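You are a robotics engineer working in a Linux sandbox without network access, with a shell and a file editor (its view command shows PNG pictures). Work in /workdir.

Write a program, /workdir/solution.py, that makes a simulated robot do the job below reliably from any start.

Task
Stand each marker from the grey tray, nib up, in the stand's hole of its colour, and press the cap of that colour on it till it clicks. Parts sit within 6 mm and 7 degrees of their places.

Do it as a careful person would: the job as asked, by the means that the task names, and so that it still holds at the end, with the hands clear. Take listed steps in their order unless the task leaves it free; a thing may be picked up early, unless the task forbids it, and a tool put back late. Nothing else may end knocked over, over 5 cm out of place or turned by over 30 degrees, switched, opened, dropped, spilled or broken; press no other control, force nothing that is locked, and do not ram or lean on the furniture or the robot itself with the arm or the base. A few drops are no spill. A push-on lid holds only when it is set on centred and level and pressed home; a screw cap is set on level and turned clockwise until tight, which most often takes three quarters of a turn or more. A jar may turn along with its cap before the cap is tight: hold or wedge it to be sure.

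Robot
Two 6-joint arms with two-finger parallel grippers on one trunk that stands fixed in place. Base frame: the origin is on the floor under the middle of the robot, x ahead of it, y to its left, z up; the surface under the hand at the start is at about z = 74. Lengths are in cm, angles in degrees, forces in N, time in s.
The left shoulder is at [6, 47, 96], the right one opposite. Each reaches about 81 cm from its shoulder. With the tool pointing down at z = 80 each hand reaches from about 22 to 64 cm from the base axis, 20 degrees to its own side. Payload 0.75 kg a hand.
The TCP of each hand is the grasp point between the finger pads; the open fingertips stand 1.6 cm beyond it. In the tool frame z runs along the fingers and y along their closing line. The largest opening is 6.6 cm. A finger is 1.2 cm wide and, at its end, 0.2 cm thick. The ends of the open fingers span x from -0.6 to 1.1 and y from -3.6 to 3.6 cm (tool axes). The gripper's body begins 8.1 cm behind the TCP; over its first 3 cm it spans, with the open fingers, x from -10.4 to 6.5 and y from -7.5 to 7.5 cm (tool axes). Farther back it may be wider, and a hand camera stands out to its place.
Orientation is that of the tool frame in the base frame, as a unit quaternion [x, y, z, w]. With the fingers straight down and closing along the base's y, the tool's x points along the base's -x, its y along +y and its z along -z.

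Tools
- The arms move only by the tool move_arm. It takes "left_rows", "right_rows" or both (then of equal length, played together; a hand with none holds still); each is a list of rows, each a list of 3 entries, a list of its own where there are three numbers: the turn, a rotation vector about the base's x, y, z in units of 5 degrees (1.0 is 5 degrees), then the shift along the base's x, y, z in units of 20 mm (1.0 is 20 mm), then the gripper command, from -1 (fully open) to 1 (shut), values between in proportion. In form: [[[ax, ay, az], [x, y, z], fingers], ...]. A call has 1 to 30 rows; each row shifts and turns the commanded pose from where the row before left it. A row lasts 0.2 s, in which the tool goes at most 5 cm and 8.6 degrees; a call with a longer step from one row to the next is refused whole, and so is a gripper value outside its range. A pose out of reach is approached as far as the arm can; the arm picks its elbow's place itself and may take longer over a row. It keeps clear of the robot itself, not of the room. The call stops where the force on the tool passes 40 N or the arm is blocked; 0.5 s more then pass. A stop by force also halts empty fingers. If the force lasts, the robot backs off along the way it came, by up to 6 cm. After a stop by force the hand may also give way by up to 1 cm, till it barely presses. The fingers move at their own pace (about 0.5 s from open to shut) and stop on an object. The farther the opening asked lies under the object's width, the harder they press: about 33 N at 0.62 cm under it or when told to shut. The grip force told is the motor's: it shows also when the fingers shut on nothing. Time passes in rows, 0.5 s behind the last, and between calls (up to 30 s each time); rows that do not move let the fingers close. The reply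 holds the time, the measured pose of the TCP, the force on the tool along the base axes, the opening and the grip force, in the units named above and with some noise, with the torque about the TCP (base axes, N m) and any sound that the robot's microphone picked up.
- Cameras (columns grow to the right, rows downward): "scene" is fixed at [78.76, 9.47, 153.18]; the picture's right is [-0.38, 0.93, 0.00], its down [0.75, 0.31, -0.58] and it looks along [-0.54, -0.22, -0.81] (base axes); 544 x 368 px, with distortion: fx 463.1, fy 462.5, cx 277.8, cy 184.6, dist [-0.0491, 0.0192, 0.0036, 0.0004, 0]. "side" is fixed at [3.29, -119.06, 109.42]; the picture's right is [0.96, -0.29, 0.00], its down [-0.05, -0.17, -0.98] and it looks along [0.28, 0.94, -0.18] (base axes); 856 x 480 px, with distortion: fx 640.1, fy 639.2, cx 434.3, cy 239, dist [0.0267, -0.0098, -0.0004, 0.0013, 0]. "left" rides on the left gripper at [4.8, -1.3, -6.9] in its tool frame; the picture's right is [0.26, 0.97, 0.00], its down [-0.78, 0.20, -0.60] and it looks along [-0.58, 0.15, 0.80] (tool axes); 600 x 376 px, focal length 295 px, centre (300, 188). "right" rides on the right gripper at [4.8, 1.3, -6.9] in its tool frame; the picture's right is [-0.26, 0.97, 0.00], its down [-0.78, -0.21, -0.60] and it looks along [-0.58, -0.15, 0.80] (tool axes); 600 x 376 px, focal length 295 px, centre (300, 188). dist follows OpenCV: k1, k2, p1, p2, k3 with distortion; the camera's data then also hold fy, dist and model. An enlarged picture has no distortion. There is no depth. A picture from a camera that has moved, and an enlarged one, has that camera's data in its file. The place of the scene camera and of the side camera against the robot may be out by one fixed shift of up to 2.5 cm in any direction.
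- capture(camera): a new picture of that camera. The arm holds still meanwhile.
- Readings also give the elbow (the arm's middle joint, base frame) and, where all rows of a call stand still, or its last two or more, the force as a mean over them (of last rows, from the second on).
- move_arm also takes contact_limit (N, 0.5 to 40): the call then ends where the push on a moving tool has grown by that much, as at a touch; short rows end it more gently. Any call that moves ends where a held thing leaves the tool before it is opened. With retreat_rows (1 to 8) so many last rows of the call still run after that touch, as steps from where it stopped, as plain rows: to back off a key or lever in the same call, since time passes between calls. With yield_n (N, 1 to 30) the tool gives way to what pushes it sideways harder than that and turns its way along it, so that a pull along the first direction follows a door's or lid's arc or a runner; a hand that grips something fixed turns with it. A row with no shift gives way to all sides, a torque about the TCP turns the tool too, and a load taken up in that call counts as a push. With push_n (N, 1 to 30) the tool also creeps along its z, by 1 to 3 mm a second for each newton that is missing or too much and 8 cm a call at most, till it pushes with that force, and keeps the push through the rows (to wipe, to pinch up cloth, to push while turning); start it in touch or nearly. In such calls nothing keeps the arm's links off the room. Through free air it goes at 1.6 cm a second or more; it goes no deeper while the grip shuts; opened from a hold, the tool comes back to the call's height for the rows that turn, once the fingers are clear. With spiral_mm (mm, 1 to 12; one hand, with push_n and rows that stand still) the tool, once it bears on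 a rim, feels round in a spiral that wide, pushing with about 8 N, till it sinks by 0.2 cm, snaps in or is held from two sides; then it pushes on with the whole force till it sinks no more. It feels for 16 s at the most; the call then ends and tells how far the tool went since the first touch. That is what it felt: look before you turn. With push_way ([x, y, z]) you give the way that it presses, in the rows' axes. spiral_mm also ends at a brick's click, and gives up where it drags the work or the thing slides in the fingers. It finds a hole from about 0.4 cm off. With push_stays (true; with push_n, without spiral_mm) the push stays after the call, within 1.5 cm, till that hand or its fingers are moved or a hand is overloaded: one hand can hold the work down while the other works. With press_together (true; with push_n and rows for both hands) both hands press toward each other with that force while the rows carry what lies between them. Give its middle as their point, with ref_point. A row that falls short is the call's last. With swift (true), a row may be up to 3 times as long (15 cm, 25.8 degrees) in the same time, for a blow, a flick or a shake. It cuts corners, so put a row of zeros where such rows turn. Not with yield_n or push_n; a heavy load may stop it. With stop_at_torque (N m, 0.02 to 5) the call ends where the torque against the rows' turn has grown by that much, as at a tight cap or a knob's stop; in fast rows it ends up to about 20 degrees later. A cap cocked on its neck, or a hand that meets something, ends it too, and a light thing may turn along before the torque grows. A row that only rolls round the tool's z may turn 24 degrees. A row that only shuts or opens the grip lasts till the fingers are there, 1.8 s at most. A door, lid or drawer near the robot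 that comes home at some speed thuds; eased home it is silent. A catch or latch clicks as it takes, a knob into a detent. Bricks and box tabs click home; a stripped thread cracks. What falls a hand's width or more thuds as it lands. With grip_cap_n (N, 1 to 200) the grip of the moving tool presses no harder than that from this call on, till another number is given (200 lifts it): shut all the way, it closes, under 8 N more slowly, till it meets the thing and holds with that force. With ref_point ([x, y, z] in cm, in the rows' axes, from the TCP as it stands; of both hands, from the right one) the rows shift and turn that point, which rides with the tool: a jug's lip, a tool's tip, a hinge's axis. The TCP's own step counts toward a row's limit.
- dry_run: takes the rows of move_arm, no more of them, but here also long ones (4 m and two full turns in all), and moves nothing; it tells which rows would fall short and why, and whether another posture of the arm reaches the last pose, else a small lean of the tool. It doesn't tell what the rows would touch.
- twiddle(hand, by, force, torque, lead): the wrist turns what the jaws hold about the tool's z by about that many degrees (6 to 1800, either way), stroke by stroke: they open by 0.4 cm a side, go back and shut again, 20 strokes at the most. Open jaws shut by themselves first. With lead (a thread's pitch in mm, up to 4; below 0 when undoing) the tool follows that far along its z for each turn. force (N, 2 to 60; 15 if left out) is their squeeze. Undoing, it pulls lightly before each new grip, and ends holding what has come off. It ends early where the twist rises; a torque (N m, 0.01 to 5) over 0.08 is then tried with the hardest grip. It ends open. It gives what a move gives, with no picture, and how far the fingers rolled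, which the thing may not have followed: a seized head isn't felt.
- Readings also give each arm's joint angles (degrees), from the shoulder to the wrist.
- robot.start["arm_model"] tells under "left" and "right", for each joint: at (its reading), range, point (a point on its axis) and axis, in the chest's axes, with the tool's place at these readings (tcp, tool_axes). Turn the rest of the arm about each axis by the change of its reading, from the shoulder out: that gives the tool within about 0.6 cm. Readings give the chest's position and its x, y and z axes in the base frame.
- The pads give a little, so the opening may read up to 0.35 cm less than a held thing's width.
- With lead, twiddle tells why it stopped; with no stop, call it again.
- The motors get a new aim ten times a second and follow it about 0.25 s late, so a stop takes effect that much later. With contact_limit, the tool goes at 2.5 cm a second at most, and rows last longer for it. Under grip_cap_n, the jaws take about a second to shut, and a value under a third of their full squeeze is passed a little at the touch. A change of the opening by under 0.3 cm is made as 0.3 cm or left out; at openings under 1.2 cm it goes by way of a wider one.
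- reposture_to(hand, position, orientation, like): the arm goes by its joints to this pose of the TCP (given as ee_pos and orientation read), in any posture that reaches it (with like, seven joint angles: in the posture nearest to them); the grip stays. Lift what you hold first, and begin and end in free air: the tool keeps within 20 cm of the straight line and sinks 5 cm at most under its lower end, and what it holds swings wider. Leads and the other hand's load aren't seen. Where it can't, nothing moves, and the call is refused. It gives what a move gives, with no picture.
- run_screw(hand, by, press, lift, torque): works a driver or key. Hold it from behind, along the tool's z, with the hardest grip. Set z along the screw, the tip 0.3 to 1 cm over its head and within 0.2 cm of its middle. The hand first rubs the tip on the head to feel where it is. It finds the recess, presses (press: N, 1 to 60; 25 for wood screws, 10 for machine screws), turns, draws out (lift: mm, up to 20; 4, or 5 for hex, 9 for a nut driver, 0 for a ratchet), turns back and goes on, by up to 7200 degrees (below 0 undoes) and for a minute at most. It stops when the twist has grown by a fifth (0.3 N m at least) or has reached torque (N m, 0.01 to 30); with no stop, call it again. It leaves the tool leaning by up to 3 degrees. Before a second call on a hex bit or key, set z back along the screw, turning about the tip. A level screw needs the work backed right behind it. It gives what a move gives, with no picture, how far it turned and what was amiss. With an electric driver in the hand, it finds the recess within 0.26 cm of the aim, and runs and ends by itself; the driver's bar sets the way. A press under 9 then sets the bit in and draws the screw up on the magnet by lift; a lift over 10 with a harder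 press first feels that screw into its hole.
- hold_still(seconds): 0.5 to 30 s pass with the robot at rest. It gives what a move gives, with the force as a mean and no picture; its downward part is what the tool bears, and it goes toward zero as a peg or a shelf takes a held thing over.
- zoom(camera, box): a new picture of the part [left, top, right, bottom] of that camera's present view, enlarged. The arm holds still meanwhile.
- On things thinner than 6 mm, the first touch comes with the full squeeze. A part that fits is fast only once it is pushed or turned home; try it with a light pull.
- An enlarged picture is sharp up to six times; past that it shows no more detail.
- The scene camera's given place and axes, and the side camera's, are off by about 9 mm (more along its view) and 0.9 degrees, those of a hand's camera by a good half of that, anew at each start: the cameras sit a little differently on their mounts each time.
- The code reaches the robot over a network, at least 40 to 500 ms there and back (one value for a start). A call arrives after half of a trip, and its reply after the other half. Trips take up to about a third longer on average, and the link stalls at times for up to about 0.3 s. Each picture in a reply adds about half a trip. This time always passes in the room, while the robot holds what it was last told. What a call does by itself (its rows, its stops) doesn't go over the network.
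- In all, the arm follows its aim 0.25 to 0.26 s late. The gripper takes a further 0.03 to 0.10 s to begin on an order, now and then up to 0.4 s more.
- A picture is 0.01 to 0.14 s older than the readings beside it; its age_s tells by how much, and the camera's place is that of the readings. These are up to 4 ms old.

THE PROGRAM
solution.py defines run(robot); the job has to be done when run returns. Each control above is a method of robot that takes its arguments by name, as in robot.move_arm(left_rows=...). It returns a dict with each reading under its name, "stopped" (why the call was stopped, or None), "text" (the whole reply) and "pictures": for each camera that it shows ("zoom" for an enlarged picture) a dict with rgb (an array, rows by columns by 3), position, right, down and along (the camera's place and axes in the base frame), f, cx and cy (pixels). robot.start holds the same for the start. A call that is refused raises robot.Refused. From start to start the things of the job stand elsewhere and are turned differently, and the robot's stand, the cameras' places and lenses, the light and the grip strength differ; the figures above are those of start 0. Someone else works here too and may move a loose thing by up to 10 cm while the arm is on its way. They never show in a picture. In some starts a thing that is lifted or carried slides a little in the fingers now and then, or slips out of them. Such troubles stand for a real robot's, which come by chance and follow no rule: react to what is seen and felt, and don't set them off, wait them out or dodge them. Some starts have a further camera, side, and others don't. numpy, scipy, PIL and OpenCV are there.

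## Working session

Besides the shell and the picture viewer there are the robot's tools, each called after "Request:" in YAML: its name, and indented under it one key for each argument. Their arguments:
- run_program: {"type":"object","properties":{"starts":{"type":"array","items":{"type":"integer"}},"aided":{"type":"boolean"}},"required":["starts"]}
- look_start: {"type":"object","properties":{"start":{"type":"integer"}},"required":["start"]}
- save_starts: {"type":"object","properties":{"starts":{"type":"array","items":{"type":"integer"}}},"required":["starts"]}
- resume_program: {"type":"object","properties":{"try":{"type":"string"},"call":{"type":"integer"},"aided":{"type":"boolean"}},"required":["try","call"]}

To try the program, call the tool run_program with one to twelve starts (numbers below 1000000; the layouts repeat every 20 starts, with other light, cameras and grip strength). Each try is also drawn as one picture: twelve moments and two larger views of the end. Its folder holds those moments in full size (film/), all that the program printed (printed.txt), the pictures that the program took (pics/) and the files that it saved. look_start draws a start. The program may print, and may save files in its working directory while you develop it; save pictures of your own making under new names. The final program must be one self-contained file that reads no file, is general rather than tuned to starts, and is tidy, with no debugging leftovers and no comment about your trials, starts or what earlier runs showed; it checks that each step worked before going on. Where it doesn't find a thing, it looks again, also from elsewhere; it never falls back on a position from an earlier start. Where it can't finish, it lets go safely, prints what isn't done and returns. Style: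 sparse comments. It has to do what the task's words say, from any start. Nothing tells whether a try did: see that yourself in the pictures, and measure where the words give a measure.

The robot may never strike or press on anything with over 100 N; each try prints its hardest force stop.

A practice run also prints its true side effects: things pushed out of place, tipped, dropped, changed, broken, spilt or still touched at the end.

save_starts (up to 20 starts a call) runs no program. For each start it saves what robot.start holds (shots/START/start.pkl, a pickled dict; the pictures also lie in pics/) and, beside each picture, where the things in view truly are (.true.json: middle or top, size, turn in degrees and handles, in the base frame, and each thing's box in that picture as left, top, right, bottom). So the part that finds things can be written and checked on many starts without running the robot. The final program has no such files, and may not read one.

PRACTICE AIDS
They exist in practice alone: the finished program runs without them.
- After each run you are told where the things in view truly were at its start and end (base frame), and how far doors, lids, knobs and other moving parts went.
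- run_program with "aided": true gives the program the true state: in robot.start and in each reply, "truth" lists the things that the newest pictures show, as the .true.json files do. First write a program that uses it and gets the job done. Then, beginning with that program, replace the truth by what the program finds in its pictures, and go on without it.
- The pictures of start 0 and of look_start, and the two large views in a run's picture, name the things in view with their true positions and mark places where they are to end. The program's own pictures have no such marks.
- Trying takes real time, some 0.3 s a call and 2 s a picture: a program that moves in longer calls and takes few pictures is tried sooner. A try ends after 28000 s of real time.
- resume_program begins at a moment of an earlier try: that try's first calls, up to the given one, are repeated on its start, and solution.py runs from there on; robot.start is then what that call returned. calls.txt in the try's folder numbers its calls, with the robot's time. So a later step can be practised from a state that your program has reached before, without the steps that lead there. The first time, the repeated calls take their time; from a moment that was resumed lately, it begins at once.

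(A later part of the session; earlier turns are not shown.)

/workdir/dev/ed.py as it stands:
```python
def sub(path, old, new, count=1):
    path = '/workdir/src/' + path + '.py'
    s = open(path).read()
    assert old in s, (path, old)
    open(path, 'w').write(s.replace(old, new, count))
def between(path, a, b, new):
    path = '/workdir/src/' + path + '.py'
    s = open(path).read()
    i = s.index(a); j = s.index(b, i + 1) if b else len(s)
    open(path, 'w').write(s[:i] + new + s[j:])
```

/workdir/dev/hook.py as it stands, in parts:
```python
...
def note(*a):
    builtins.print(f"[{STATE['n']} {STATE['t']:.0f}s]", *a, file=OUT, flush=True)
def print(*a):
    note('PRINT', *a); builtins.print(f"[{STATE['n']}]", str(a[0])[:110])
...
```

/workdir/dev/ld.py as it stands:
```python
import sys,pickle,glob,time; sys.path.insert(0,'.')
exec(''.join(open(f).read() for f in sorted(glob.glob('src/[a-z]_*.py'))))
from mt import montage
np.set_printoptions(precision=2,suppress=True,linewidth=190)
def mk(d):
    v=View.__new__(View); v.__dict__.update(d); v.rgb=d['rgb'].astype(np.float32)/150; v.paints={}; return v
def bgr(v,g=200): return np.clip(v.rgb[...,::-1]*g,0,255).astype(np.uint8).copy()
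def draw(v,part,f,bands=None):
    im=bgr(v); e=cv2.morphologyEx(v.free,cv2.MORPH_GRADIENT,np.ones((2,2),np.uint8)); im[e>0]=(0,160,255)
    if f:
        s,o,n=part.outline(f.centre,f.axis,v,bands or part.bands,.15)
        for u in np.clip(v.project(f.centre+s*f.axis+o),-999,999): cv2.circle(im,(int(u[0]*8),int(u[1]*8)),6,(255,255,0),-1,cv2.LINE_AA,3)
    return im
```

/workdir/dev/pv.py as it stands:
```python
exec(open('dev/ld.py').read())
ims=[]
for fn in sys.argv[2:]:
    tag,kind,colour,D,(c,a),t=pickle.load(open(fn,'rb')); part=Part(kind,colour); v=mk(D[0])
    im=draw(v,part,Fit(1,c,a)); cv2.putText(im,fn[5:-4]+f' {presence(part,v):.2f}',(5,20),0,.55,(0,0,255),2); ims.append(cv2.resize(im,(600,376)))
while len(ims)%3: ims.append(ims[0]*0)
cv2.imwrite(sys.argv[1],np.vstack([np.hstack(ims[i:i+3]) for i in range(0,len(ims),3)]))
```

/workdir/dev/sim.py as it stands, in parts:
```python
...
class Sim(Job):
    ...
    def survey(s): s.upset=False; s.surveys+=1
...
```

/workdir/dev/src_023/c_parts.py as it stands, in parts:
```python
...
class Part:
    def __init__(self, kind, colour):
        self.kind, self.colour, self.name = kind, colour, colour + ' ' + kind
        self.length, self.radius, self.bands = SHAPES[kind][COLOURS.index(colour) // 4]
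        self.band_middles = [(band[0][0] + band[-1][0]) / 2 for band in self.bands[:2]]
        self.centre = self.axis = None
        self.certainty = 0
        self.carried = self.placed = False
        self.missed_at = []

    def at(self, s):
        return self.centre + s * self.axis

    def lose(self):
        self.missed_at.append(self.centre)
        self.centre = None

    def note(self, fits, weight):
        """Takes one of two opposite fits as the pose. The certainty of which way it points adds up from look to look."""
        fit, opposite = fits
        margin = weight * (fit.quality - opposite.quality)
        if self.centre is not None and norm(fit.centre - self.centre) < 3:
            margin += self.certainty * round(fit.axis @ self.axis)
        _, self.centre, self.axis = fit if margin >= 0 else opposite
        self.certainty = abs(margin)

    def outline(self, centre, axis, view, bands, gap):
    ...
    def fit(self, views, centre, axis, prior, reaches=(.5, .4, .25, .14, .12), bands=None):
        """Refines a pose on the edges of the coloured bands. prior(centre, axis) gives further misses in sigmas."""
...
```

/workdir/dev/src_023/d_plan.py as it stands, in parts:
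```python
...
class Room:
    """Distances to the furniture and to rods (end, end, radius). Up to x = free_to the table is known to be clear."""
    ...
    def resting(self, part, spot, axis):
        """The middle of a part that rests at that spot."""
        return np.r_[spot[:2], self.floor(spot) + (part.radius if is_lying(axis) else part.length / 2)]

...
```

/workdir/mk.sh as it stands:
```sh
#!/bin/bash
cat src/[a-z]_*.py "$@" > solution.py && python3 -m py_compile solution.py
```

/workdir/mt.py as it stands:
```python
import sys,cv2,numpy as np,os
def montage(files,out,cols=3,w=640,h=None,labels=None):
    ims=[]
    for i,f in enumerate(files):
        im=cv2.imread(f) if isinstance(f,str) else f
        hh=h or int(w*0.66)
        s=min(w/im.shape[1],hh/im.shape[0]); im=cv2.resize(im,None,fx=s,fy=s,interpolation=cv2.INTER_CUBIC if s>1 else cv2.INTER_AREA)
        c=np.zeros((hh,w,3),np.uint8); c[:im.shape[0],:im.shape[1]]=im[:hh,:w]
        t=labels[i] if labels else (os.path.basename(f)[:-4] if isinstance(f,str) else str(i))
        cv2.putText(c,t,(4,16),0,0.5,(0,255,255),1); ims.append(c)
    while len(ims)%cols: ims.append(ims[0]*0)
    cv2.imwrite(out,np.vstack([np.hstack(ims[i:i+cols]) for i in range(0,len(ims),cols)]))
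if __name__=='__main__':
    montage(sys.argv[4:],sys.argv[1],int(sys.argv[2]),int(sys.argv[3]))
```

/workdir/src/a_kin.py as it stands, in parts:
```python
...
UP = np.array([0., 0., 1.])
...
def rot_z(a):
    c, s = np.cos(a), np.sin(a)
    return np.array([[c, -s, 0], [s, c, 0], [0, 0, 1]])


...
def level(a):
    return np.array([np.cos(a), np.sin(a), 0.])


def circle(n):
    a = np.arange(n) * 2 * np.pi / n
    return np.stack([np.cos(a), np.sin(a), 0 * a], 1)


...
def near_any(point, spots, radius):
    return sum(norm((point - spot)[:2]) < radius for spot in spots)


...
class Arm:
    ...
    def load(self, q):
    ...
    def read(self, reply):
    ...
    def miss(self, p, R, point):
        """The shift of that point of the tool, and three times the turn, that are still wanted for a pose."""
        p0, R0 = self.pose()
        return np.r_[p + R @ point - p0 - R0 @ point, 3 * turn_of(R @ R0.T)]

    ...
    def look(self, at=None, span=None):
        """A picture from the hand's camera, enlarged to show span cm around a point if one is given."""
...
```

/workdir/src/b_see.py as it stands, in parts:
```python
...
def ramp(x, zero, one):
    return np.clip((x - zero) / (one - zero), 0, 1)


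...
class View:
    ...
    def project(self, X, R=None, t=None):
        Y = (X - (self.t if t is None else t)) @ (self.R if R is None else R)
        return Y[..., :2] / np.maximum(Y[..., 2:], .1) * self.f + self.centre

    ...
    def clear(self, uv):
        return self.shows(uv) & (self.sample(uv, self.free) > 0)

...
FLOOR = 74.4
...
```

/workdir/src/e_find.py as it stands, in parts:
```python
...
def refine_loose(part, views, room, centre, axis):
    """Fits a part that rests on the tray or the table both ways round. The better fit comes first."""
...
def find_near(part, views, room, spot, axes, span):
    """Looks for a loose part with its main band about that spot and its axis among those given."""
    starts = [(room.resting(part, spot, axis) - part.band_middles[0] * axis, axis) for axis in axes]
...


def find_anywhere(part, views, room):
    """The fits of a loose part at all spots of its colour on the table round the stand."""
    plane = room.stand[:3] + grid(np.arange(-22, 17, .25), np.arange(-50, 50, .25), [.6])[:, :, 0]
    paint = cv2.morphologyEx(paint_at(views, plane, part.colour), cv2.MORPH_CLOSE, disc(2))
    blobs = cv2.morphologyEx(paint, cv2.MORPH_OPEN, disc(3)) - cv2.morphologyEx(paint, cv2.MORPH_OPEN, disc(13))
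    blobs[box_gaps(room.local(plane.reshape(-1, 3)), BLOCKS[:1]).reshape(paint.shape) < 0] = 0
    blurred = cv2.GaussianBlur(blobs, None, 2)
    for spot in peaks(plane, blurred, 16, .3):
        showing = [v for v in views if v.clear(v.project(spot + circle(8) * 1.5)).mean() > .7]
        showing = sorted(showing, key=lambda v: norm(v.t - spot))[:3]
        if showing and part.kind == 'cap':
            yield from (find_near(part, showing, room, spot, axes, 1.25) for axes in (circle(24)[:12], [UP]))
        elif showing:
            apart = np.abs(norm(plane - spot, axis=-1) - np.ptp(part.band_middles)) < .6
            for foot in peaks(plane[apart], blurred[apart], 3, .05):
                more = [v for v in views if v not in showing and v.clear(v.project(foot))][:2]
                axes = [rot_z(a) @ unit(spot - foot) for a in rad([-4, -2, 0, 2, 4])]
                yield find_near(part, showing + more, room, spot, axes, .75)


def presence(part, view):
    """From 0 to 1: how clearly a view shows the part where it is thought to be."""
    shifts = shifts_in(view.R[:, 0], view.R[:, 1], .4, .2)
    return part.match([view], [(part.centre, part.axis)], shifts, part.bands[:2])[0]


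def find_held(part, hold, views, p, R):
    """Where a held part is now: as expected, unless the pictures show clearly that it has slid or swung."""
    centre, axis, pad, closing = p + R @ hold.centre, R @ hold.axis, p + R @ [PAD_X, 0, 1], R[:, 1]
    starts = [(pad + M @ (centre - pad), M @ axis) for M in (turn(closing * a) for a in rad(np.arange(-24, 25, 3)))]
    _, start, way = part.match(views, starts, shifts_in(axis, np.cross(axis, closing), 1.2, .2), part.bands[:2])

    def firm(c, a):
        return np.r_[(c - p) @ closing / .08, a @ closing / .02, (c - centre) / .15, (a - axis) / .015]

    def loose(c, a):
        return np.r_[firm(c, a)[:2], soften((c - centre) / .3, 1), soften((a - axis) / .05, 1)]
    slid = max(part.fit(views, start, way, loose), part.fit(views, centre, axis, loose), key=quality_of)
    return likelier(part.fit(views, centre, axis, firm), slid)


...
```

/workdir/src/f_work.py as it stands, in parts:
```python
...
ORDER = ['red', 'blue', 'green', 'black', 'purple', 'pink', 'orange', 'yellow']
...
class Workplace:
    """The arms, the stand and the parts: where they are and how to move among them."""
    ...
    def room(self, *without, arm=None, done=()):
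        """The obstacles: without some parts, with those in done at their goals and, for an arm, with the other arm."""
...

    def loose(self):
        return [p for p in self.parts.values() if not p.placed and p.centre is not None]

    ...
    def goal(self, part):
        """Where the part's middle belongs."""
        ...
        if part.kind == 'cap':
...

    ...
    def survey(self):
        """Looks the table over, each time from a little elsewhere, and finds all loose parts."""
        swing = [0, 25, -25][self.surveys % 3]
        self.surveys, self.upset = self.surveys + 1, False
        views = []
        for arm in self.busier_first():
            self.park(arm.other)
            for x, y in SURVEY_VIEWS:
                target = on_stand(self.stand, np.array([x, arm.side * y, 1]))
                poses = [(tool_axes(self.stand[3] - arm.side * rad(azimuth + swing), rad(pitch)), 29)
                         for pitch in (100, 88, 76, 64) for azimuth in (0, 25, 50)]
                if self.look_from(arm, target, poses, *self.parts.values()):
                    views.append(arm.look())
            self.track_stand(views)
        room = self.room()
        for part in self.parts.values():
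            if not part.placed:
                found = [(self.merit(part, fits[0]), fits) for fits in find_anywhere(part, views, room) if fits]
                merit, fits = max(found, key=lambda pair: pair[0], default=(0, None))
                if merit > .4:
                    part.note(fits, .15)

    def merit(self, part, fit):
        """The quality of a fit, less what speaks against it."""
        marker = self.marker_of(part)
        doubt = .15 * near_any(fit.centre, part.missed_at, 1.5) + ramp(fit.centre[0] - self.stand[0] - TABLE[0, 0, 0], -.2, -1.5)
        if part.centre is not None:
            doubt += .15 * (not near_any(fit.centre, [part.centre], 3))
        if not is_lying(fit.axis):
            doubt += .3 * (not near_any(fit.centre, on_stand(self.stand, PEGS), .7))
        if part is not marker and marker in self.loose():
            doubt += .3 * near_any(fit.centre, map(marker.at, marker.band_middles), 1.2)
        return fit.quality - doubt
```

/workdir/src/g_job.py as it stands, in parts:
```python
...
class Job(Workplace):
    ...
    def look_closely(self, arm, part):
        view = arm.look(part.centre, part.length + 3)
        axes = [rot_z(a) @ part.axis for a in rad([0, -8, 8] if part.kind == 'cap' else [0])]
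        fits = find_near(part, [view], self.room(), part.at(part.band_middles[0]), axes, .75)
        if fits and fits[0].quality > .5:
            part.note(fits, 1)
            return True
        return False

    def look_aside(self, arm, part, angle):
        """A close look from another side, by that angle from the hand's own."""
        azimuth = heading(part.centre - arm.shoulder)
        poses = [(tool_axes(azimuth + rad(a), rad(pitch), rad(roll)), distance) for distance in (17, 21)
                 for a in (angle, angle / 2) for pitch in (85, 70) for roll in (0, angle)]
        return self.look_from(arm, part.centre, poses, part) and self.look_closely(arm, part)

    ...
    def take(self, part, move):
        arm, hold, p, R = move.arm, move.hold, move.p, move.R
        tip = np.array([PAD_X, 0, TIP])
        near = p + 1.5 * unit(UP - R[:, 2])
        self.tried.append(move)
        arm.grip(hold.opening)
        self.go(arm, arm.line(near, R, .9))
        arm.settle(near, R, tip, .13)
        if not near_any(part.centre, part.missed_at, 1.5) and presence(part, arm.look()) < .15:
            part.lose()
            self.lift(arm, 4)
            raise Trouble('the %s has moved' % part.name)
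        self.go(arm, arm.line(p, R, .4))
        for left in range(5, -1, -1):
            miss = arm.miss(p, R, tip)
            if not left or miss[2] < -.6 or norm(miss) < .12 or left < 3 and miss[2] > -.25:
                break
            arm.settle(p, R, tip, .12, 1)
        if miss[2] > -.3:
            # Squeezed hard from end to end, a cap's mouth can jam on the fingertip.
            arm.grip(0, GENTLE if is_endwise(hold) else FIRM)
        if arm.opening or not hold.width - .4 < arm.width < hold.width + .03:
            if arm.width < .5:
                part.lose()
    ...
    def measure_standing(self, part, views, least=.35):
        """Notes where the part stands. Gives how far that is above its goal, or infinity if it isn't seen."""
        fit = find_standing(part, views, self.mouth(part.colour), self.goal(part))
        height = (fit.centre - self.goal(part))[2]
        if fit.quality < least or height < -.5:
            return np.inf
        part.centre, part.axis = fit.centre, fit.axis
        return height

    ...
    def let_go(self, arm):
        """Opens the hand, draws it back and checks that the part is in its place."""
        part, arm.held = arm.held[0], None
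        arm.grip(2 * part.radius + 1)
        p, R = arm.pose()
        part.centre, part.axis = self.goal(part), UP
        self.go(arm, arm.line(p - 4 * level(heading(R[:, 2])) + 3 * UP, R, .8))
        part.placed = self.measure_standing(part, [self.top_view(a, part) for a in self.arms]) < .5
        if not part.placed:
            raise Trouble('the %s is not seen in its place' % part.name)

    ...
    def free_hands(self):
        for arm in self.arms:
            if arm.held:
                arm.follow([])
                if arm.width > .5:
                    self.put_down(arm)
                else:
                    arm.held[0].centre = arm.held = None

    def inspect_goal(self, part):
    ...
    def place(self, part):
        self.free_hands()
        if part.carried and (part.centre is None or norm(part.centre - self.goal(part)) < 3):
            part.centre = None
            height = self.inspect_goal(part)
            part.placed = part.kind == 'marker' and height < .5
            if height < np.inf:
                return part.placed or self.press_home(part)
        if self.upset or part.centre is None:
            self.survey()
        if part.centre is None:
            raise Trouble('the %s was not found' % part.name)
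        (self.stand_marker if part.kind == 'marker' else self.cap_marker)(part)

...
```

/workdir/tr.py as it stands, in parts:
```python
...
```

View /workdir/view/a1.jpg

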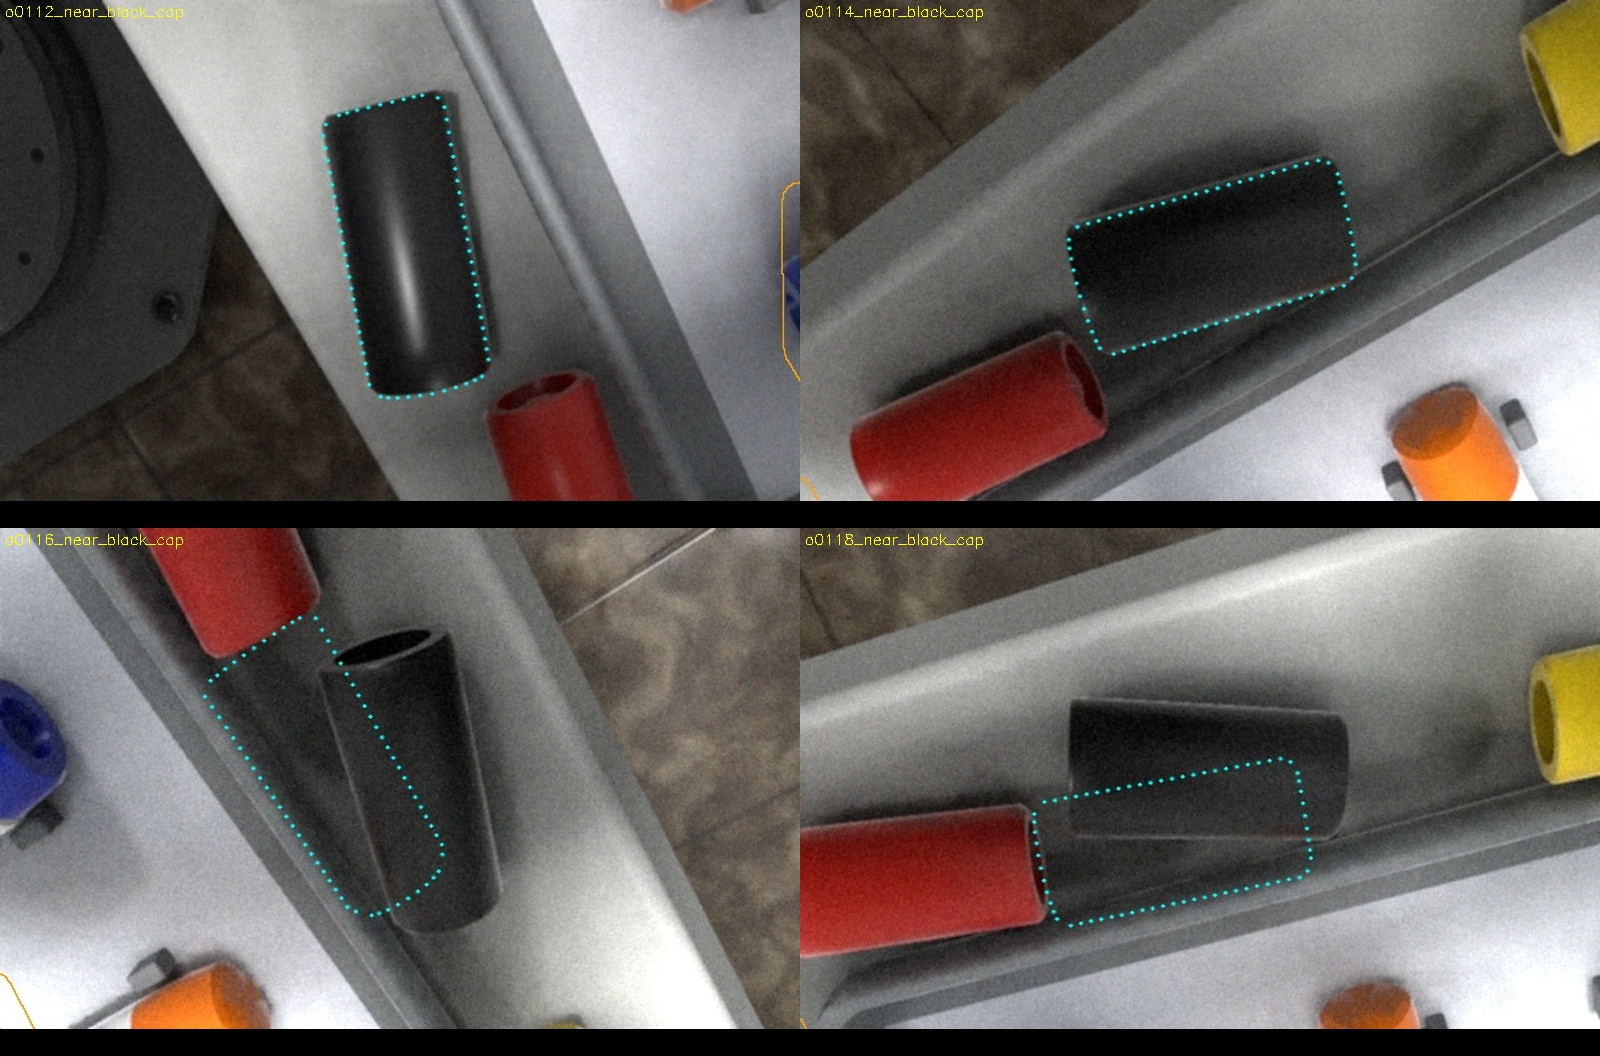

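```bash
cd /workdir && sed -i 's/v=mk(D\[0\])$/v=mk(D[0]); part.centre,part.axis=c,a/' dev/pv.py && python3 dev/pv.py view/a1.jpg runs/024_start148/v0178_pres* runs/024_start148/v0222_pres* runs/024_start145/v0187_pres* $(grep presence runs/024*/log.txt | awk '{print $NF, $0}' | sort -n | head -6 | sed 's/^[0-9.]* \(runs[^:]*\)log.txt:\[\([0-9]*\) .*/\1 \2/' | awk '{printf "%sv%04d_pres*\n",$1,$2}')
```

```text
(no output)
```

View /workdir/view/a1.jpg

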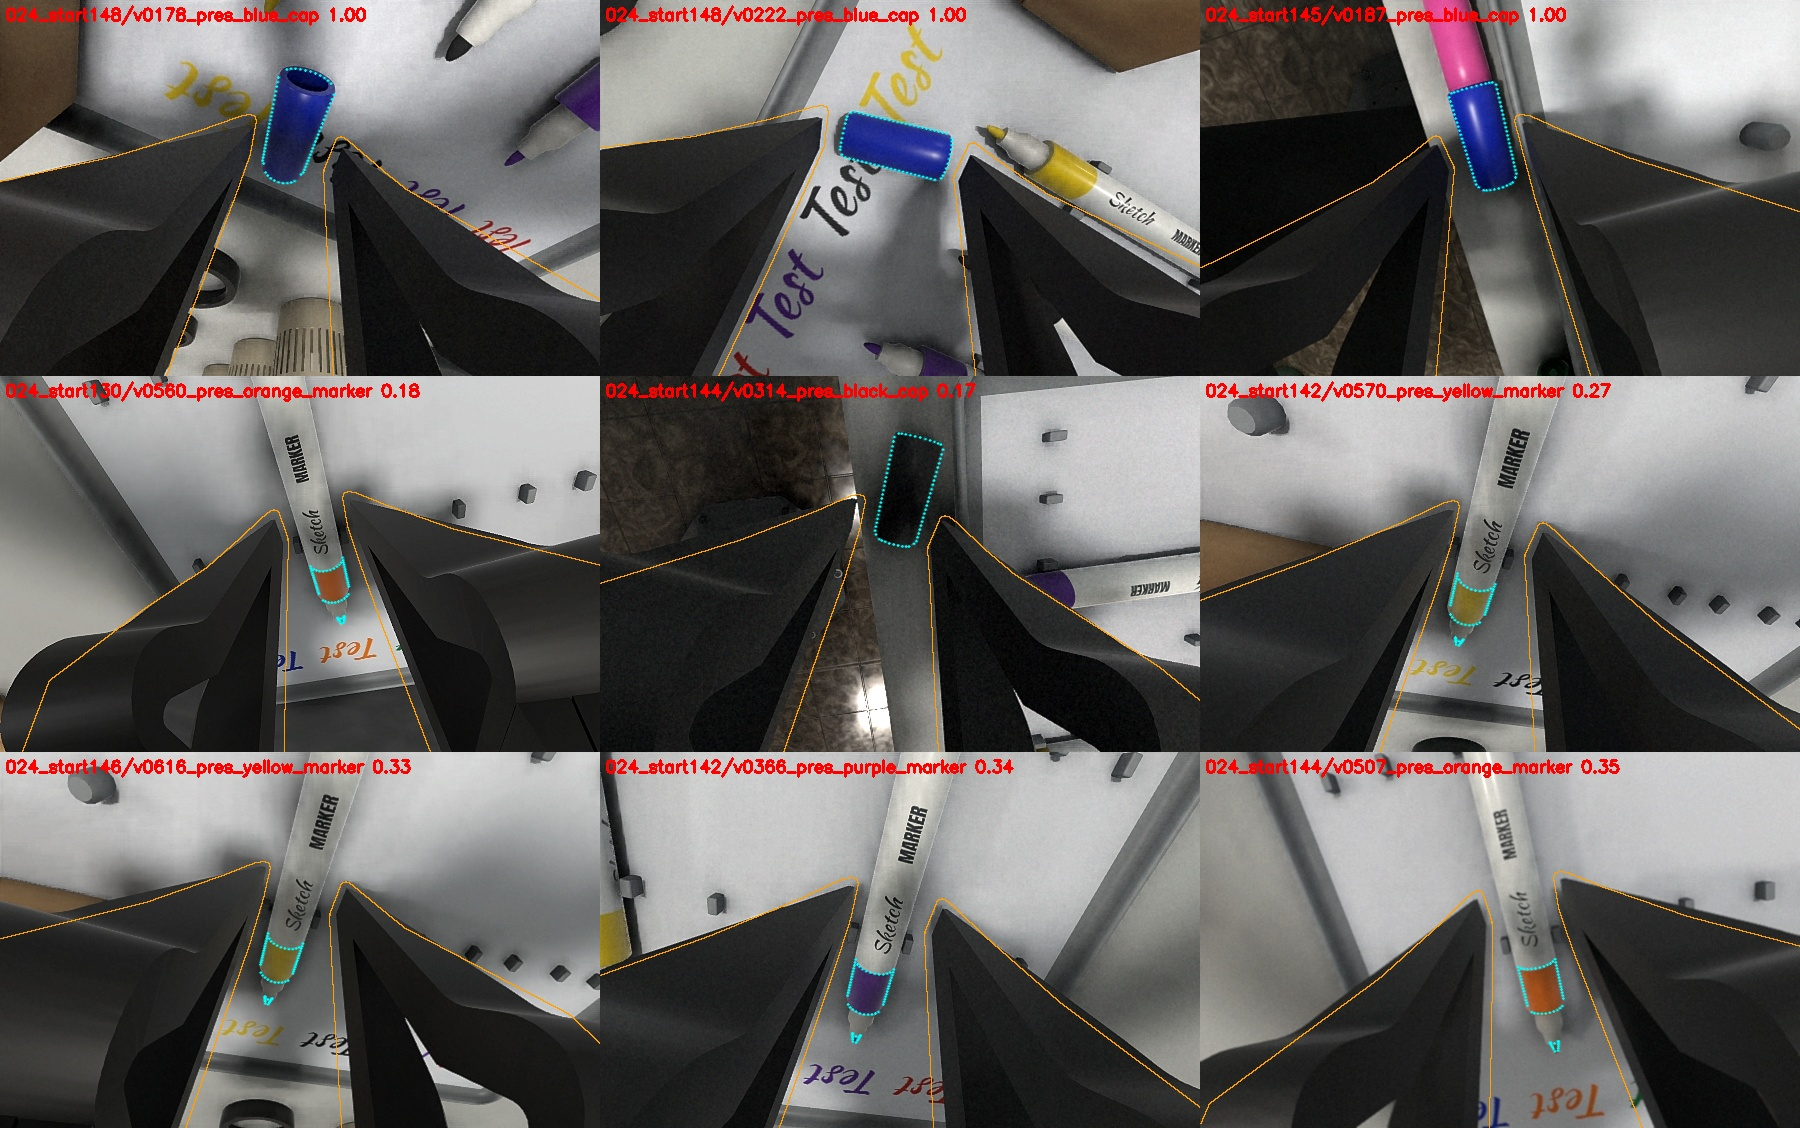

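```bash
cd /workdir && cat > dev/pr.py <<'E'
exec(open('dev/ld.py').read())
from multiprocessing import Pool
def pres(part,v,centre,axis):
    return part.fit([v],centre,axis,lambda c,a: np.r_[(c-centre)/.15,(a-axis)/.02],(.25,.14)).quality
def one(fn):
    tag,kind,colour,D,(c,a),t=pickle.load(open(fn,'rb')); part=Part(kind,colour); v=mk(D[0]); n=np.cross(UP,a) if abs(a[2])<.7 else level(0)
    return fn[5:],[pres(part,v,c+d,a) for d in (0*a,2*a,-2*a,4*a,-4*a,7*a,-7*a,n,-n,2*n)]
if __name__=='__main__':
    R=Pool(2).map(one,sys.argv[1:])
    for kind in ('marker','cap'):
        Q=np.array([q for f,q in R if kind in f]); print(kind,len(Q)); print(np.percentile(Q,[0,2,10,50,90,100],axis=0))
    for f,q in sorted(R,key=lambda r:r[1][0])[:6]: print(f,np.array(q))
E
python3 dev/pr.py runs/024*/v*pres*.pkl
cat > solution.py <<'E'
def run(robot):
    s=robot.start
    print({k:v for k,v in s.items() if k.startswith('left') or k in('stopped','text')})
E
```

```text
marker 64
[[0.22 0.   0.02 0.   0.   0.   0.   0.02 0.02 0.  ]
 [0.42 0.   0.02 0.   0.   0.   0.   0.02 0.03 0.  ]
 [0.55 0.01 0.02 0.01 0.   0.01 0.   0.02 0.03 0.  ]
 [0.72 0.02 0.05 0.02 0.   0.06 0.   0.06 0.06 0.  ]
 [0.83 0.04 0.09 0.05 0.04 0.15 0.   0.11 0.1  0.  ]
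 [0.86 0.08 0.12 0.07 0.07 0.18 0.15 0.13 0.13 0.11]]
cap 97
[[0.57 0.06 0.13 0.   0.   0.   0.   0.   0.02 0.  ]
 [0.68 0.1  0.16 0.   0.   0.   0.   0.03 0.04 0.  ]
 [0.74 0.13 0.2  0.   0.   0.   0.   0.06 0.06 0.  ]
 [0.84 0.18 0.27 0.   0.   0.   0.   0.16 0.15 0.  ]
 [0.92 0.25 0.34 0.03 0.   0.   0.   0.29 0.26 0.06]
 [0.96 0.34 0.44 0.17 0.16 0.08 0.03 0.41 0.38 0.3 ]]
024_start130/v0560_pres_orange_marker.pkl [0.22 0.03 0.03 0.   0.   0.01 0.   0.02 0.03 0.  ]
024_start142/v0570_pres_yellow_marker.pkl [0.4  0.03 0.08 0.01 0.   0.   0.   0.02 0.03 0.  ]
024_start142/v0366_pres_purple_marker.pkl [0.47 0.02 0.06 0.02 0.   0.01 0.   0.02 0.05 0.  ]
024_start146/v0616_pres_yellow_marker.pkl [0.51 0.02 0.05 0.01 0.   0.01 0.   0.02 0.04 0.  ]
024_start146/v0378_pres_purple_marker.pkl [0.53 0.02 0.02 0.02 0.   0.01 0.   0.04 0.04 0.  ]
024_start144/v0442_pres_pink_marker.pkl [0.53 0.03 0.03 0.03 0.   0.02 0.   0.04 0.03 0.  ]
```

Request:
resume_program:
  try: "024_start148"
  call: 179

```text
start 148: the program ran to its end; ended at 465 s after 0 calls; force stops 0; side effects: none; picture: runs/025_start148/film.png
truly, at the start (base frame, cm): yellow sketch marker middle [42.2, 7.5, 75.1], turned -90.0 degrees; pink sketch marker middle [42.2, -20.5, 75.1], turned -90.0 degrees; purple sketch marker middle [42.2, 16.5, 75.1], turned -90.0 degrees; orange sketch marker middle [42.2, -29.5, 75.1], turned -90.0 degrees; black whiteboard marker middle [41.5, 12.0, 75.2], turned -90.0 degrees; blue whiteboard marker middle [41.5, -34.0, 75.2], turned -90.0 degrees; red whiteboard marker middle [41.5, 21.0, 75.2], turned -90.0 degrees; green whiteboard marker middle [41.5, -25.0, 75.2], turned -90.0 degrees; black cap middle [36.4, -7.7, 75.2], turned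 -5.0 degrees; blue cap middle [51.2, 9.6, 75.2], turned 15.0 degrees; red cap middle [37.0, 4.1, 75.2], turned 26.0 degrees; green cap middle [40.2, -7.5, 75.2], turned -12.0 degrees; yellow cap middle [32.1, -7.0, 74.7], turned 93.0 degrees; pink cap middle [51.4, -21.9, 75.1], turned -163.0 degrees; purple cap middle [32.0, -15.2, 74.7], turned 115.0 degrees; orange cap middle [32.3, 15.7, 74.7], turned -106.0 degrees
truly, at the end (base frame, cm): yellow sketch marker middle [42.3, 7.6, 75.1], turned -90.0 degrees; pink sketch marker middle [42.3, -20.4, 75.1], turned -90.0 degrees; purple sketch marker middle [42.2, 16.6, 75.1], turned -90.0 degrees; orange sketch marker middle [42.3, -29.4, 75.1], turned -90.0 degrees; black whiteboard marker middle [41.5, 12.0, 75.2], turned -90.0 degrees; blue whiteboard marker middle [52.0, -4.0, 82.4], turned -73.0 degrees; red whiteboard marker middle [52.0, -8.8, 82.4], turned -123.0 degrees; green whiteboard marker middle [41.5, -25.0, 75.2], turned -90.0 degrees; black cap middle [36.4, -7.7, 75.2], turned -26.0 degrees; blue cap middle [51.2, 9.7, 75.2], turned -15.0 degrees; red cap middle [52.0, -8.8, 87.4], turned 114.0 degrees; green cap middle [40.2, -7.5, 75.2], turned -35.0 degrees; yellow cap middle [32.1, -7.0, 74.7], turned 93.0 degrees; pink cap middle [51.4, -21.9, 75.1], turned -126.0 degrees; purple cap middle [32.0, -15.2, 74.7], turned 115.0 degrees; orange cap middle [32.3, 15.7, 74.7], turned -106.0 degrees
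{'stopped': None, 'text': "time: 464.9\nleft_ee_pos: [51.99, 10.18, 76.76]\nleft_orientation: [-0.128, 0.989, 0.024, 0.062]\nleft_contact_force: [-8.6, 7.8, -0.1]\nleft_torque: [-0.09, -0.22, -0.02]\nleft_gripper_width: 2.69\nleft_grip_force: 0.0\nleft_joint angles: [41.1, 61.4, 0.0, 45.1, -7.5, 71.0, 58.2]\nleft_elbow: [28.0, 27.81, 105.12]\nright_ee_pos: [27.55, -41.53, 100.1]\nright_orientation: [0.014, 0.997, 0.016, 0.078]\nright_contact_force: [-0.6, -0.6, -0.4]\nright_torque: [-0.03, -0.06, -0.03]\nright_gripper_width: 2.62\nright_grip_force: 0.0\nright_joint angles: [14.9, -31.3, 0.0, 130.8, -0.7, 71.5, 16.7]\nright_elbow: [-4.19, -49.69, 124.72]\nleft joints allow a turn about the tool's z of: [230.0, -110.0]\nchest position: [-0.01, 0.02, 95.99]\nchest axes: [[1.0, 0.0, 0.0], [0.0, 1.0, 0.0], [0.0, 0.0, 1.0]]", 'left_ee_pos': [51.99, 10.18, 76.76], 'left_orientation': [-0.128, 0.989, 0.024, 0.062], 'left_contact_force': [-8.6, 7.8, -0.1], 'left_torque': [-0.09, -0.22, -0.02], 'left_gripper_width': 2.69, 'left_grip_force': 0.0, 'left_joint angles': [41.1, 61.4, 0.0, 45.1, -7.5, 71.0, 58.2], 'left_elbow': [28.0, 27.81, 105.12], "left joints allow a turn about the tool's z of": [230.0, -110.0]}
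```

Request:
resume_program:
  try: "024_start148"
  call: 177

```text
start 148: the program ran to its end; ended at 462 s after 0 calls; force stops 0; side effects: none; picture: runs/026_start148/film.png
truly, at the start (base frame, cm): yellow sketch marker middle [42.2, 7.5, 75.1], turned -90.0 degrees; pink sketch marker middle [42.2, -20.5, 75.1], turned -90.0 degrees; purple sketch marker middle [42.2, 16.5, 75.1], turned -90.0 degrees; orange sketch marker middle [42.2, -29.5, 75.1], turned -90.0 degrees; black whiteboard marker middle [41.5, 12.0, 75.2], turned -90.0 degrees; blue whiteboard marker middle [41.5, -34.0, 75.2], turned -90.0 degrees; red whiteboard marker middle [41.5, 21.0, 75.2], turned -90.0 degrees; green whiteboard marker middle [41.5, -25.0, 75.2], turned -90.0 degrees; black cap middle [36.4, -7.7, 75.2], turned -5.0 degrees; blue cap middle [51.2, 9.6, 75.2], turned 15.0 degrees; red cap middle [37.0, 4.1, 75.2], turned 26.0 degrees; green cap middle [40.2, -7.5, 75.2], turned -12.0 degrees; yellow cap middle [32.1, -7.0, 74.7], turned 93.0 degrees; pink cap middle [51.4, -21.9, 75.1], turned -163.0 degrees; purple cap middle [32.0, -15.2, 74.7], turned 115.0 degrees; orange cap middle [32.3, 15.7, 74.7], turned -106.0 degrees
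truly, at the end (base frame, cm): yellow sketch marker middle [42.3, 7.6, 75.1], turned -90.0 degrees; pink sketch marker middle [42.3, -20.4, 75.1], turned -90.0 degrees; purple sketch marker middle [42.2, 16.6, 75.1], turned -90.0 degrees; orange sketch marker middle [42.3, -29.4, 75.1], turned -90.0 degrees; black whiteboard marker middle [41.5, 12.0, 75.2], turned -90.0 degrees; blue whiteboard marker middle [52.0, -4.0, 82.4], turned -73.0 degrees; red whiteboard marker middle [52.0, -8.8, 82.4], turned -123.0 degrees; green whiteboard marker middle [41.5, -25.0, 75.2], turned -90.0 degrees; black cap middle [36.4, -7.7, 75.2], turned -26.0 degrees; blue cap middle [51.2, 9.7, 75.2], turned -15.0 degrees; red cap middle [52.0, -8.8, 87.4], turned 114.0 degrees; green cap middle [40.2, -7.5, 75.2], turned -35.0 degrees; yellow cap middle [32.1, -7.0, 74.7], turned 93.0 degrees; pink cap middle [51.4, -21.9, 75.1], turned -126.0 degrees; purple cap middle [32.0, -15.2, 74.7], turned 115.0 degrees; orange cap middle [32.3, 15.7, 74.7], turned -106.0 degrees
{'stopped': None, 'text': "time: 462.1\nleft_ee_pos: [51.7, 10.42, 77.5]\nleft_orientation: [-0.127, 0.99, 0.029, 0.059]\nleft_contact_force: [2.9, -2.0, -3.7]\nleft_torque: [-0.22, -0.09, 0.0]\nleft_gripper_width: 2.69\nleft_grip_force: 0.0\nleft_joint angles: [41.1, 60.2, 0.0, 46.1, -7.5, 71.8, 58.0]\nleft_elbow: [27.8, 27.91, 105.72]\nright_ee_pos: [27.55, -41.53, 100.09]\nright_orientation: [0.014, 0.997, 0.016, 0.078]\nright_contact_force: [-0.7, -0.7, -0.5]\nright_torque: [-0.03, -0.07, -0.03]\nright_gripper_width: 2.62\nright_grip_force: 0.0\nright_joint angles: [14.9, -31.4, 0.0, 130.8, -0.7, 71.5, 16.7]\nright_elbow: [-4.19, -49.69, 124.72]\nleft joints allow a turn about the tool's z of: [230.0, -110.0]\nchest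 position: [-0.01, 0.02, 95.99]\nchest axes: [[1.0, 0.0, 0.0], [0.0, 1.0, 0.0], [0.0, 0.0, 1.0]]", 'left_ee_pos': [51.7, 10.42, 77.5], 'left_orientation': [-0.127, 0.99, 0.029, 0.059], 'left_contact_force': [2.9, -2.0, -3.7], 'left_torque': [-0.22, -0.09, 0.0], 'left_gripper_width': 2.69, 'left_grip_force': 0.0, 'left_joint angles': [41.1, 60.2, 0.0, 46.1, -7.5, 71.8, 58.0], 'left_elbow': [27.8, 27.91, 105.72], "left joints allow a turn about the tool's z of": [230.0, -110.0]}
```

```bash
cd /workdir && python3 - <<'E'
exec(open('dev/ed.py').read())
# parts
sub('c_parts',"""        self.carried = self.placed = False
""","""        self.found = self.carried = self.placed = False
""")
sub('c_parts',"""        self.missed_at.append(self.centre)
        self.centre = None
""","""        \"\"\"The last known pose is kept, so that the hands stay clear of it.\"\"\"
        self.missed_at.append(self.centre)
        self.found = False
""")
sub('c_parts',"""        self.certainty = abs(margin)
""","""        self.certainty, self.found = abs(margin), True
""")
# finding
between('e_find','def presence(','def find_held(','''def presence(part, view):
    """From 0 to 1: how clearly a view shows the part where it is thought to be."""
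    def prior(c, a):
        return np.r_[(c - part.centre) / .15, (a - part.axis) / .02]
    return part.fit([view], part.centre, part.axis, prior, (.25, .14)).quality


''')
sub('e_find',"""def find_anywhere(part, views, room):
    \"\"\"The fits of a loose part at all spots of its colour on the table round the stand.\"\"\"
""","""def nearest_views(views, spot):
    showing = [v for v in views if v.clear(v.project(spot + circle(8) * 1.5)).mean() > .7]
    return sorted(showing, key=lambda v: norm(v.t - spot))[:3]


def find_anywhere(part, views, room):
    \"\"\"The fits of a loose part at its last known place and at all spots of its colour on the table round the stand.\"\"\"
    if part.centre is not None and nearest_views(views, part.centre):
        yield refine_loose(part, nearest_views(views, part.centre), room, room.resting(part, part.centre, part.axis), part.axis)
""")
sub('e_find',"""        showing = [v for v in views if v.clear(v.project(spot + circle(8) * 1.5)).mean() > .7]
        showing = sorted(showing, key=lambda v: norm(v.t - spot))[:3]
""","""        showing = nearest_views(views, spot)
""")
# workplace
sub('f_work',"if not p.placed and p.centre is not None]","if p.found and not p.placed]")
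between('f_work',"                found = [(self.merit(","    def merit(","""                choices = [(self.merit(part, fits[0]), fits) for fits in find_anywhere(part, views, room) if fits]
                choices = [(merit - .15 * near_any(fits[0].centre, part.missed_at, 1.5), fits)
                           for merit, fits in choices if merit > .4]
                if choices:
                    part.note(max(choices, key=lambda choice: choice[0])[1], .15)

""")
sub('f_work',"""        doubt = .15 * near_any(fit.centre, part.missed_at, 1.5) + ramp(""","""        doubt = ramp(""")
sub('f_work',"""        if part.centre is not None:
            doubt +=""","""        if part.found:
            doubt +=""")
# job
between('g_job',"        view = arm.look(part.centre, part.length + 3)","    def look_aside(","""        views, room = [arm.look(part.centre, part.length + 3)], self.room()
        axes = [rot_z(a) @ part.axis for a in rad([0, -8, 8] if part.kind == 'cap' else [0])]
        fits = refine_loose(part, views, room, part.centre, part.axis)
        others = find_near(part, views, room, part.at(part.band_middles[0]), axes, .75)
        if others and others[0].quality > fits[0].quality:
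            fits = others
        if fits[0].quality > .5:
            part.note(fits, 1)
        return fits[0].quality > .5

""")
sub('g_job',"presence(part, arm.look()) < .15","presence(part, arm.look()) < .3")
sub('g_job',"if not left or miss[2] < -.6 or","if not left or miss[2] < -.5 - .1 * left or")
sub('g_job',"        part.centre, part.axis = fit.centre, fit.axis\n","        part.centre, part.axis, part.found = fit.centre, fit.axis, True\n")
sub('g_job',"""                    arm.held[0].centre = arm.held = None
""","""                    part, arm.held = arm.held[0], None
                    part.centre, part.found = None, False
""")
sub('g_job',"""        if part.carried and (part.centre is None or norm(part.centre - self.goal(part)) < 3):
            part.centre = None
""","""        if part.carried and (not part.found or norm(part.centre - self.goal(part)) < 3):
            part.found = False
""")
sub('g_job',"""        if self.upset or part.centre is None:
            self.survey()
        if part.centre is None:
""","""        if self.upset or not part.found:
            self.survey()
        if not part.found:
""")
E
grep -n "centre is\|\.found" src/*.py; cat dev/sim.py
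```

```text
src/c_parts.py:27:        self.found = self.carried = self.placed = False
src/c_parts.py:36:        self.found = False
src/c_parts.py:42:        if self.centre is not None and norm(fit.centre - self.centre) < 3:
src/c_parts.py:45:        self.certainty, self.found = abs(margin), True
src/e_find.py:51:    if part.centre is not None and nearest_views(views, part.centre):
src/f_work.py:27:                for p in self.parts.values() if p not in without and (p in done or p.centre is not None)]
src/f_work.py:32:        return [p for p in self.parts.values() if p.found and not p.placed]
src/f_work.py:166:                if part.centre is not None and room.on_tray(part.centre):
src/f_work.py:198:        if part.found:
src/g_job.py:227:        part.centre, part.axis, part.found = fit.centre, fit.axis, True
src/g_job.py:344:                    part.centre, part.found = None, False
src/g_job.py:358:        if part.carried and (not part.found or norm(part.centre - self.goal(part)) < 3):
src/g_job.py:359:            part.found = False
src/g_job.py:364:        if self.upset or not part.found:
src/g_job.py:366:        if not part.found:
import sys,time,glob,pickle; sys.path.insert(0,'.')
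exec(''.join(open(f).read() for f in sorted(glob.glob('src/[a-z]_*.py'))))
from tr import truth
np.set_printoptions(precision=1,suppress=True,linewidth=190)
class R: Refused=KeyError
def layout(i):
    T=truth(i); b,r=[np.array(T[n]['centre']) for n in('blue whiteboard marker','red whiteboard marker')]
    yaw=heading(r-b)-np.pi/2; c=(b+r)/2+8.1*level(yaw); stand=np.r_[c[:2],74.38,yaw]; P={}
    for n,t in T.items():
        w=n.split(); P[w[-1],w[0]]=np.array(t['centre']),level(rad(t['yaw']+(90 if w[-1]=='marker' else 0))) if t['tilt']>45 else UP.copy()
    return stand,P
def follow(s,path,**k):
    if any(q is None for q in path): raise Exception('None in path')
    if len(path): s.reading=path[-1]
    s.width=s.opening or s.fake-.1
    return {'stopped':None}
Arm.follow=follow; Arm.settle=lambda *a,**k:True; Arm.look=lambda *a:None
def press(s,*a): s.clicked=True
Arm.press=press
def describe(m):
    h=m.hold
    return f"{m.arm.name[0]}{m.cost:.1f}/"+('end' if abs(h.axis[1])>.5 else f"{deg(np.arcsin(-h.axis[2])):.0f}{'f' if h.axis[0]>0 else ''}")+('a' if h.centre[1] else '')+(f"!{m.gap:.2f}" if m.gap<.25 else '')
class Sim(Job):
    def locate_stand(s):
        for a in s.arms: s.park(a)
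    def calibrate(s): pass
    def survey(s): s.upset=False; s.surveys+=1
    def look_closely(s,arm,part):
        part.certainty=1
        if not arm.has_in_view(arm.q,np.array([part.at(w*part.length/2) for w in (1,-1)])): s.out.append('(noview '+part.name+')')
        return True
    def track_stand(s,*a,**k): return True
    def measure_hold(s,*a): return True
    def measure_standing(s,*a): return 0
    def take(s,part,m):
        m.arm.fake=part.length if is_endwise(m.hold) else 2*part.radius
        if part.kind=='cap' or m.cost>1.2: s.out.append(part.colour[:3]+('M' if part.kind=='marker' else '')+' '+describe(m))
        Job.take(s,part,m)
    def put_down(s,arm):
        p=arm.held[0]; Job.put_down(s,arm); l=s.room().local(p.centre); s.out.append(f"->({l[0]:.0f},{l[1]:.0f},{deg(heading(p.axis)):.0f})")
def make(i):
    r=R(); r.start=pickle.load(open(f'shots/{i}/start.pkl','rb')); j=Sim(r); j.stand,P=layout(i); j.out=[]
    for k,(c,a) in P.items(): j.parts[k].centre,j.parts[k].axis=c,a
    return j
if __name__=='__main__':
  import builtins
  for i in map(int,sys.argv[1:]):
    j=make(i); t0=time.time()
    print=lambda *a: j.out.append('['+str(a[0])+']')
    try: j.work()
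    except Trouble as e: print('ABORT',e); print(e)
    builtins.print(i,j.stand[:2],f'{time.time()-t0:.0f}s',' '.join(j.out)[:700],flush=True)
```

```bash
cd /workdir && python3 - <<'E'
exec(open('dev/ed.py').read())
sub('e_find',"""    if part.centre is not None and nearest_views(views, part.centre):
        yield refine_loose(part, nearest_views(views, part.centre), room, room.resting(part, part.centre, part.axis), part.axis)
""","""    if part.centre is not None and part.centre[2] < FLOOR + 3 and nearest_views(views, part.centre):
        yield refine_loose(part, nearest_views(views, part.centre), room, part.centre, part.axis)
""")
E
sed -i 's/j.parts\[k\].centre,j.parts\[k\].axis=c,a/j.parts[k].centre,j.parts[k].axis,j.parts[k].found=c,a,True/; s/^Arm.press=press/Arm.press=press; presence=lambda *a:1/' dev/sim.py
cat > dev/t1.py <<'E'
exec(open('dev/ld.py').read())
D,stand,T=pickle.load(open('runs/024_start147/s0151.pkl','rb')); V=[mk(d) for d in D]; room=Room(stand,[])
W=Workplace.__new__(Workplace); W.stand=stand; W.parts={(k,c):Part(k,c) for c in ORDER for k in('marker','cap')}
p=W.parts['cap','black']; p.centre=np.array([32.58,-15.65,74.53]); p.axis=level(rad(72)); p.lose()
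for f in find_anywhere(p,V,room):
    if f: print(f[0],W.merit(p,f[0]))
E
python3 dev/t1.py; (python3 dev/sim.py 7 5 & python3 dev/sim.py 10 8; wait)
```

```text
Fit(quality=np.float64(0.5220237724027117), centre=array([ 32.27, -15.68,  74.57]), axis=array([-0.27, -0.96, -0.01])) 0.5220237724027117
Fit(quality=np.float64(0.28576773635227465), centre=array([65.11, 23.62, 74.58]), axis=array([-0.43, -0.9 ,  0.  ])) 0.28576773635227465
Fit(quality=np.float64(0.5911449099855139), centre=array([29.29, 48.73, 74.59]), axis=array([ 0.02, -1.  ,  0.  ])) -0.10013448434193006
Fit(quality=np.float64(0.6866220170671985), centre=array([29.29, 49.24, 75.49]), axis=array([ 0.02,  0.04, -1.  ])) -0.30578241032908127
Fit(quality=np.float64(0.5248079863596298), centre=array([ 32.27, -15.65,  74.56]), axis=array([-0.27, -0.96,  0.  ])) 0.5248079863596298
Fit(quality=np.float64(0.34610281305084495), centre=array([ 32.46, -15.44,  75.5 ]), axis=array([ 0.09,  0.02, -1.  ])) 0.04610281305084496
Fit(quality=np.float64(0.40660345952785293), centre=array([44.25, 28.36, 74.99]), axis=array([-0.02,  1.  , -0.  ])) 0.40660345952785293
Fit(quality=np.float64(0.6669669861954102), centre=array([44.22, 27.42, 75.89]), axis=array([-0.05,  0.09,  0.99])) 0.3669669861954102
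Fit(quality=np.float64(0.4372625050674067), centre=array([ 29.81, -26.64,  74.59]), axis=array([ 0.02,  1.  , -0.  ])) 0.14414497689484534
Fit(quality=np.float64(0.5051045717027111), centre=array([ 29.81, -27.26,  75.51]), axis=array([ 0.02, -0.07,  1.  ])) -0.08333835889583208
Fit(quality=np.float64(0.27042481158257636), centre=array([61.85, 26.3 , 74.58]), axis=array([-0.71, -0.7 ,  0.  ])) 0.27042481158257636
Fit(quality=np.float64(0.33976342470380455), centre=array([63.03, 22.84, 74.57]), axis=array([ 0.98, -0.19, -0.01])) 0.33976342470380455
Fit(quality=np.float64(0.31448788747848344), centre=array([62.46, 23.  , 75.47]), axis=array([-0.02, -0.  ,  1.  ])) 0.014487887478483452
Fit(quality=np.float64(0.32573108729681444), centre=array([63.81, 26.75, 74.58]), axis=array([ 0.97, -0.23, -0.01])) 0.32573108729681444
Fit(quality=np.float64(0.2947545883475093), centre=array([63.24, 26.91, 75.49]), axis=array([ 0.02,  0.02, -1.  ])) -0.005245411652490706
Fit(quality=np.float64(0.43601027226179084), centre=array([ 29.8 , -25.13,  74.6 ]), axis=array([ 0.02, -1.  ,  0.  ])) 0.1398992346212075
Fit(quality=np.float64(0.42129693662972995), centre=array([ 29.82, -24.24,  75.5 ]), axis=array([ 0.02, -0.02,  1.  ])) -0.16050923352728325
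Fit(quality=np.float64(0.2876899914452037), centre=array([61.96, 39.26, 74.59]), axis=array([-1.  , -0.06,  0.03])) 0.2876899914452037
Fit(quality=np.float64(0.33183430000597824), centre=array([61.35, 39.34, 75.49]), axis=array([0.01, 0.05, 1.  ])) 0.031834300005978255
Fit(quality=np.float64(0.1688740079173053), centre=array([37.4 , 26.62, 74.98]), axis=array([-0.85,  0.52,  0.  ])) 0.1688740079173053
Fit(quality=np.float64(0.2607311291745745), centre=array([36.  , 27.19, 75.89]), axis=array([-0.15,  0.05,  0.99])) -0.03926887082542546
Fit(quality=np.float64(0.33094219672384506), centre=array([63.59, 26.78, 74.58]), axis=array([-0.99,  0.17,  0.01])) 0.33094219672384506
Fit(quality=np.float64(0.30331094456442986), centre=array([63.13, 26.93, 75.49]), axis=array([ 0.01,  0.  , -1.  ])) 0.003310944564429874
10 [49.5  2.6] 43s red r1.5/20a!0.18 (noview blue marker) blu r0.4/20 gre l1.0/20 bla r0.1/20 pin l0.4/10 ->(0,19,0) pur l0.8/20a pin l0.1/10 ora l0.1/20 yel r2.1/20a!0.12
8 [49.6 -6.5] 57s red l0.3/20 blu l0.6/-10 ->(2,24,90) blu l0.1/20 gre r0.5/10f bla r1.5/end!0.18 ->(2,-22,-90) bla r0.1/20 pur r0.7/20a pin r0.3/20 ora l1.8/30a!0.15 yel r0.3/end ->(0,-26,60) yel r0.1/20
7 [49.6  8.5] 108s bla r0.6/end ->(-11,-10,180) red r0.7/end ->(2,-26,90) red r0.7/10 blu l0.3/20a gre l0.4/0 bla l0.5/20 pur r1.0/end ->(0,-19,180) pur r0.1/20 pin l1.0/-10 ora l0.3/-10a yel r0.9/end!0.24 ->(0,-24,-90) yel r0.1/20 ->(-11,-5,180) yel l0.1/20
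5 [44.6 -6.5] 58s red r1.3/20a!0.20 ->(2,-24,-90) red r0.1/20 blu r1.4/0a!0.19 yel r0.3/end ->(2,-26,90) gre r0.6/end ->(-11,-5,180) gre r0.1/20 bla r0.3/20 pur l0.1/end ->(0,19,90) pur l0.1/20 pin l0.2/end ->(0,19,90) pin l0.1/10 ora r0.1/-10 yel r0.1/20
```

```bash
cd /workdir && cp -r src dev/src_027 && rm -f runs/00*/*.pkl runs/01[0-1]*/*.pkl && ./mk.sh dev/hook.py
```

```text
(no output)
```

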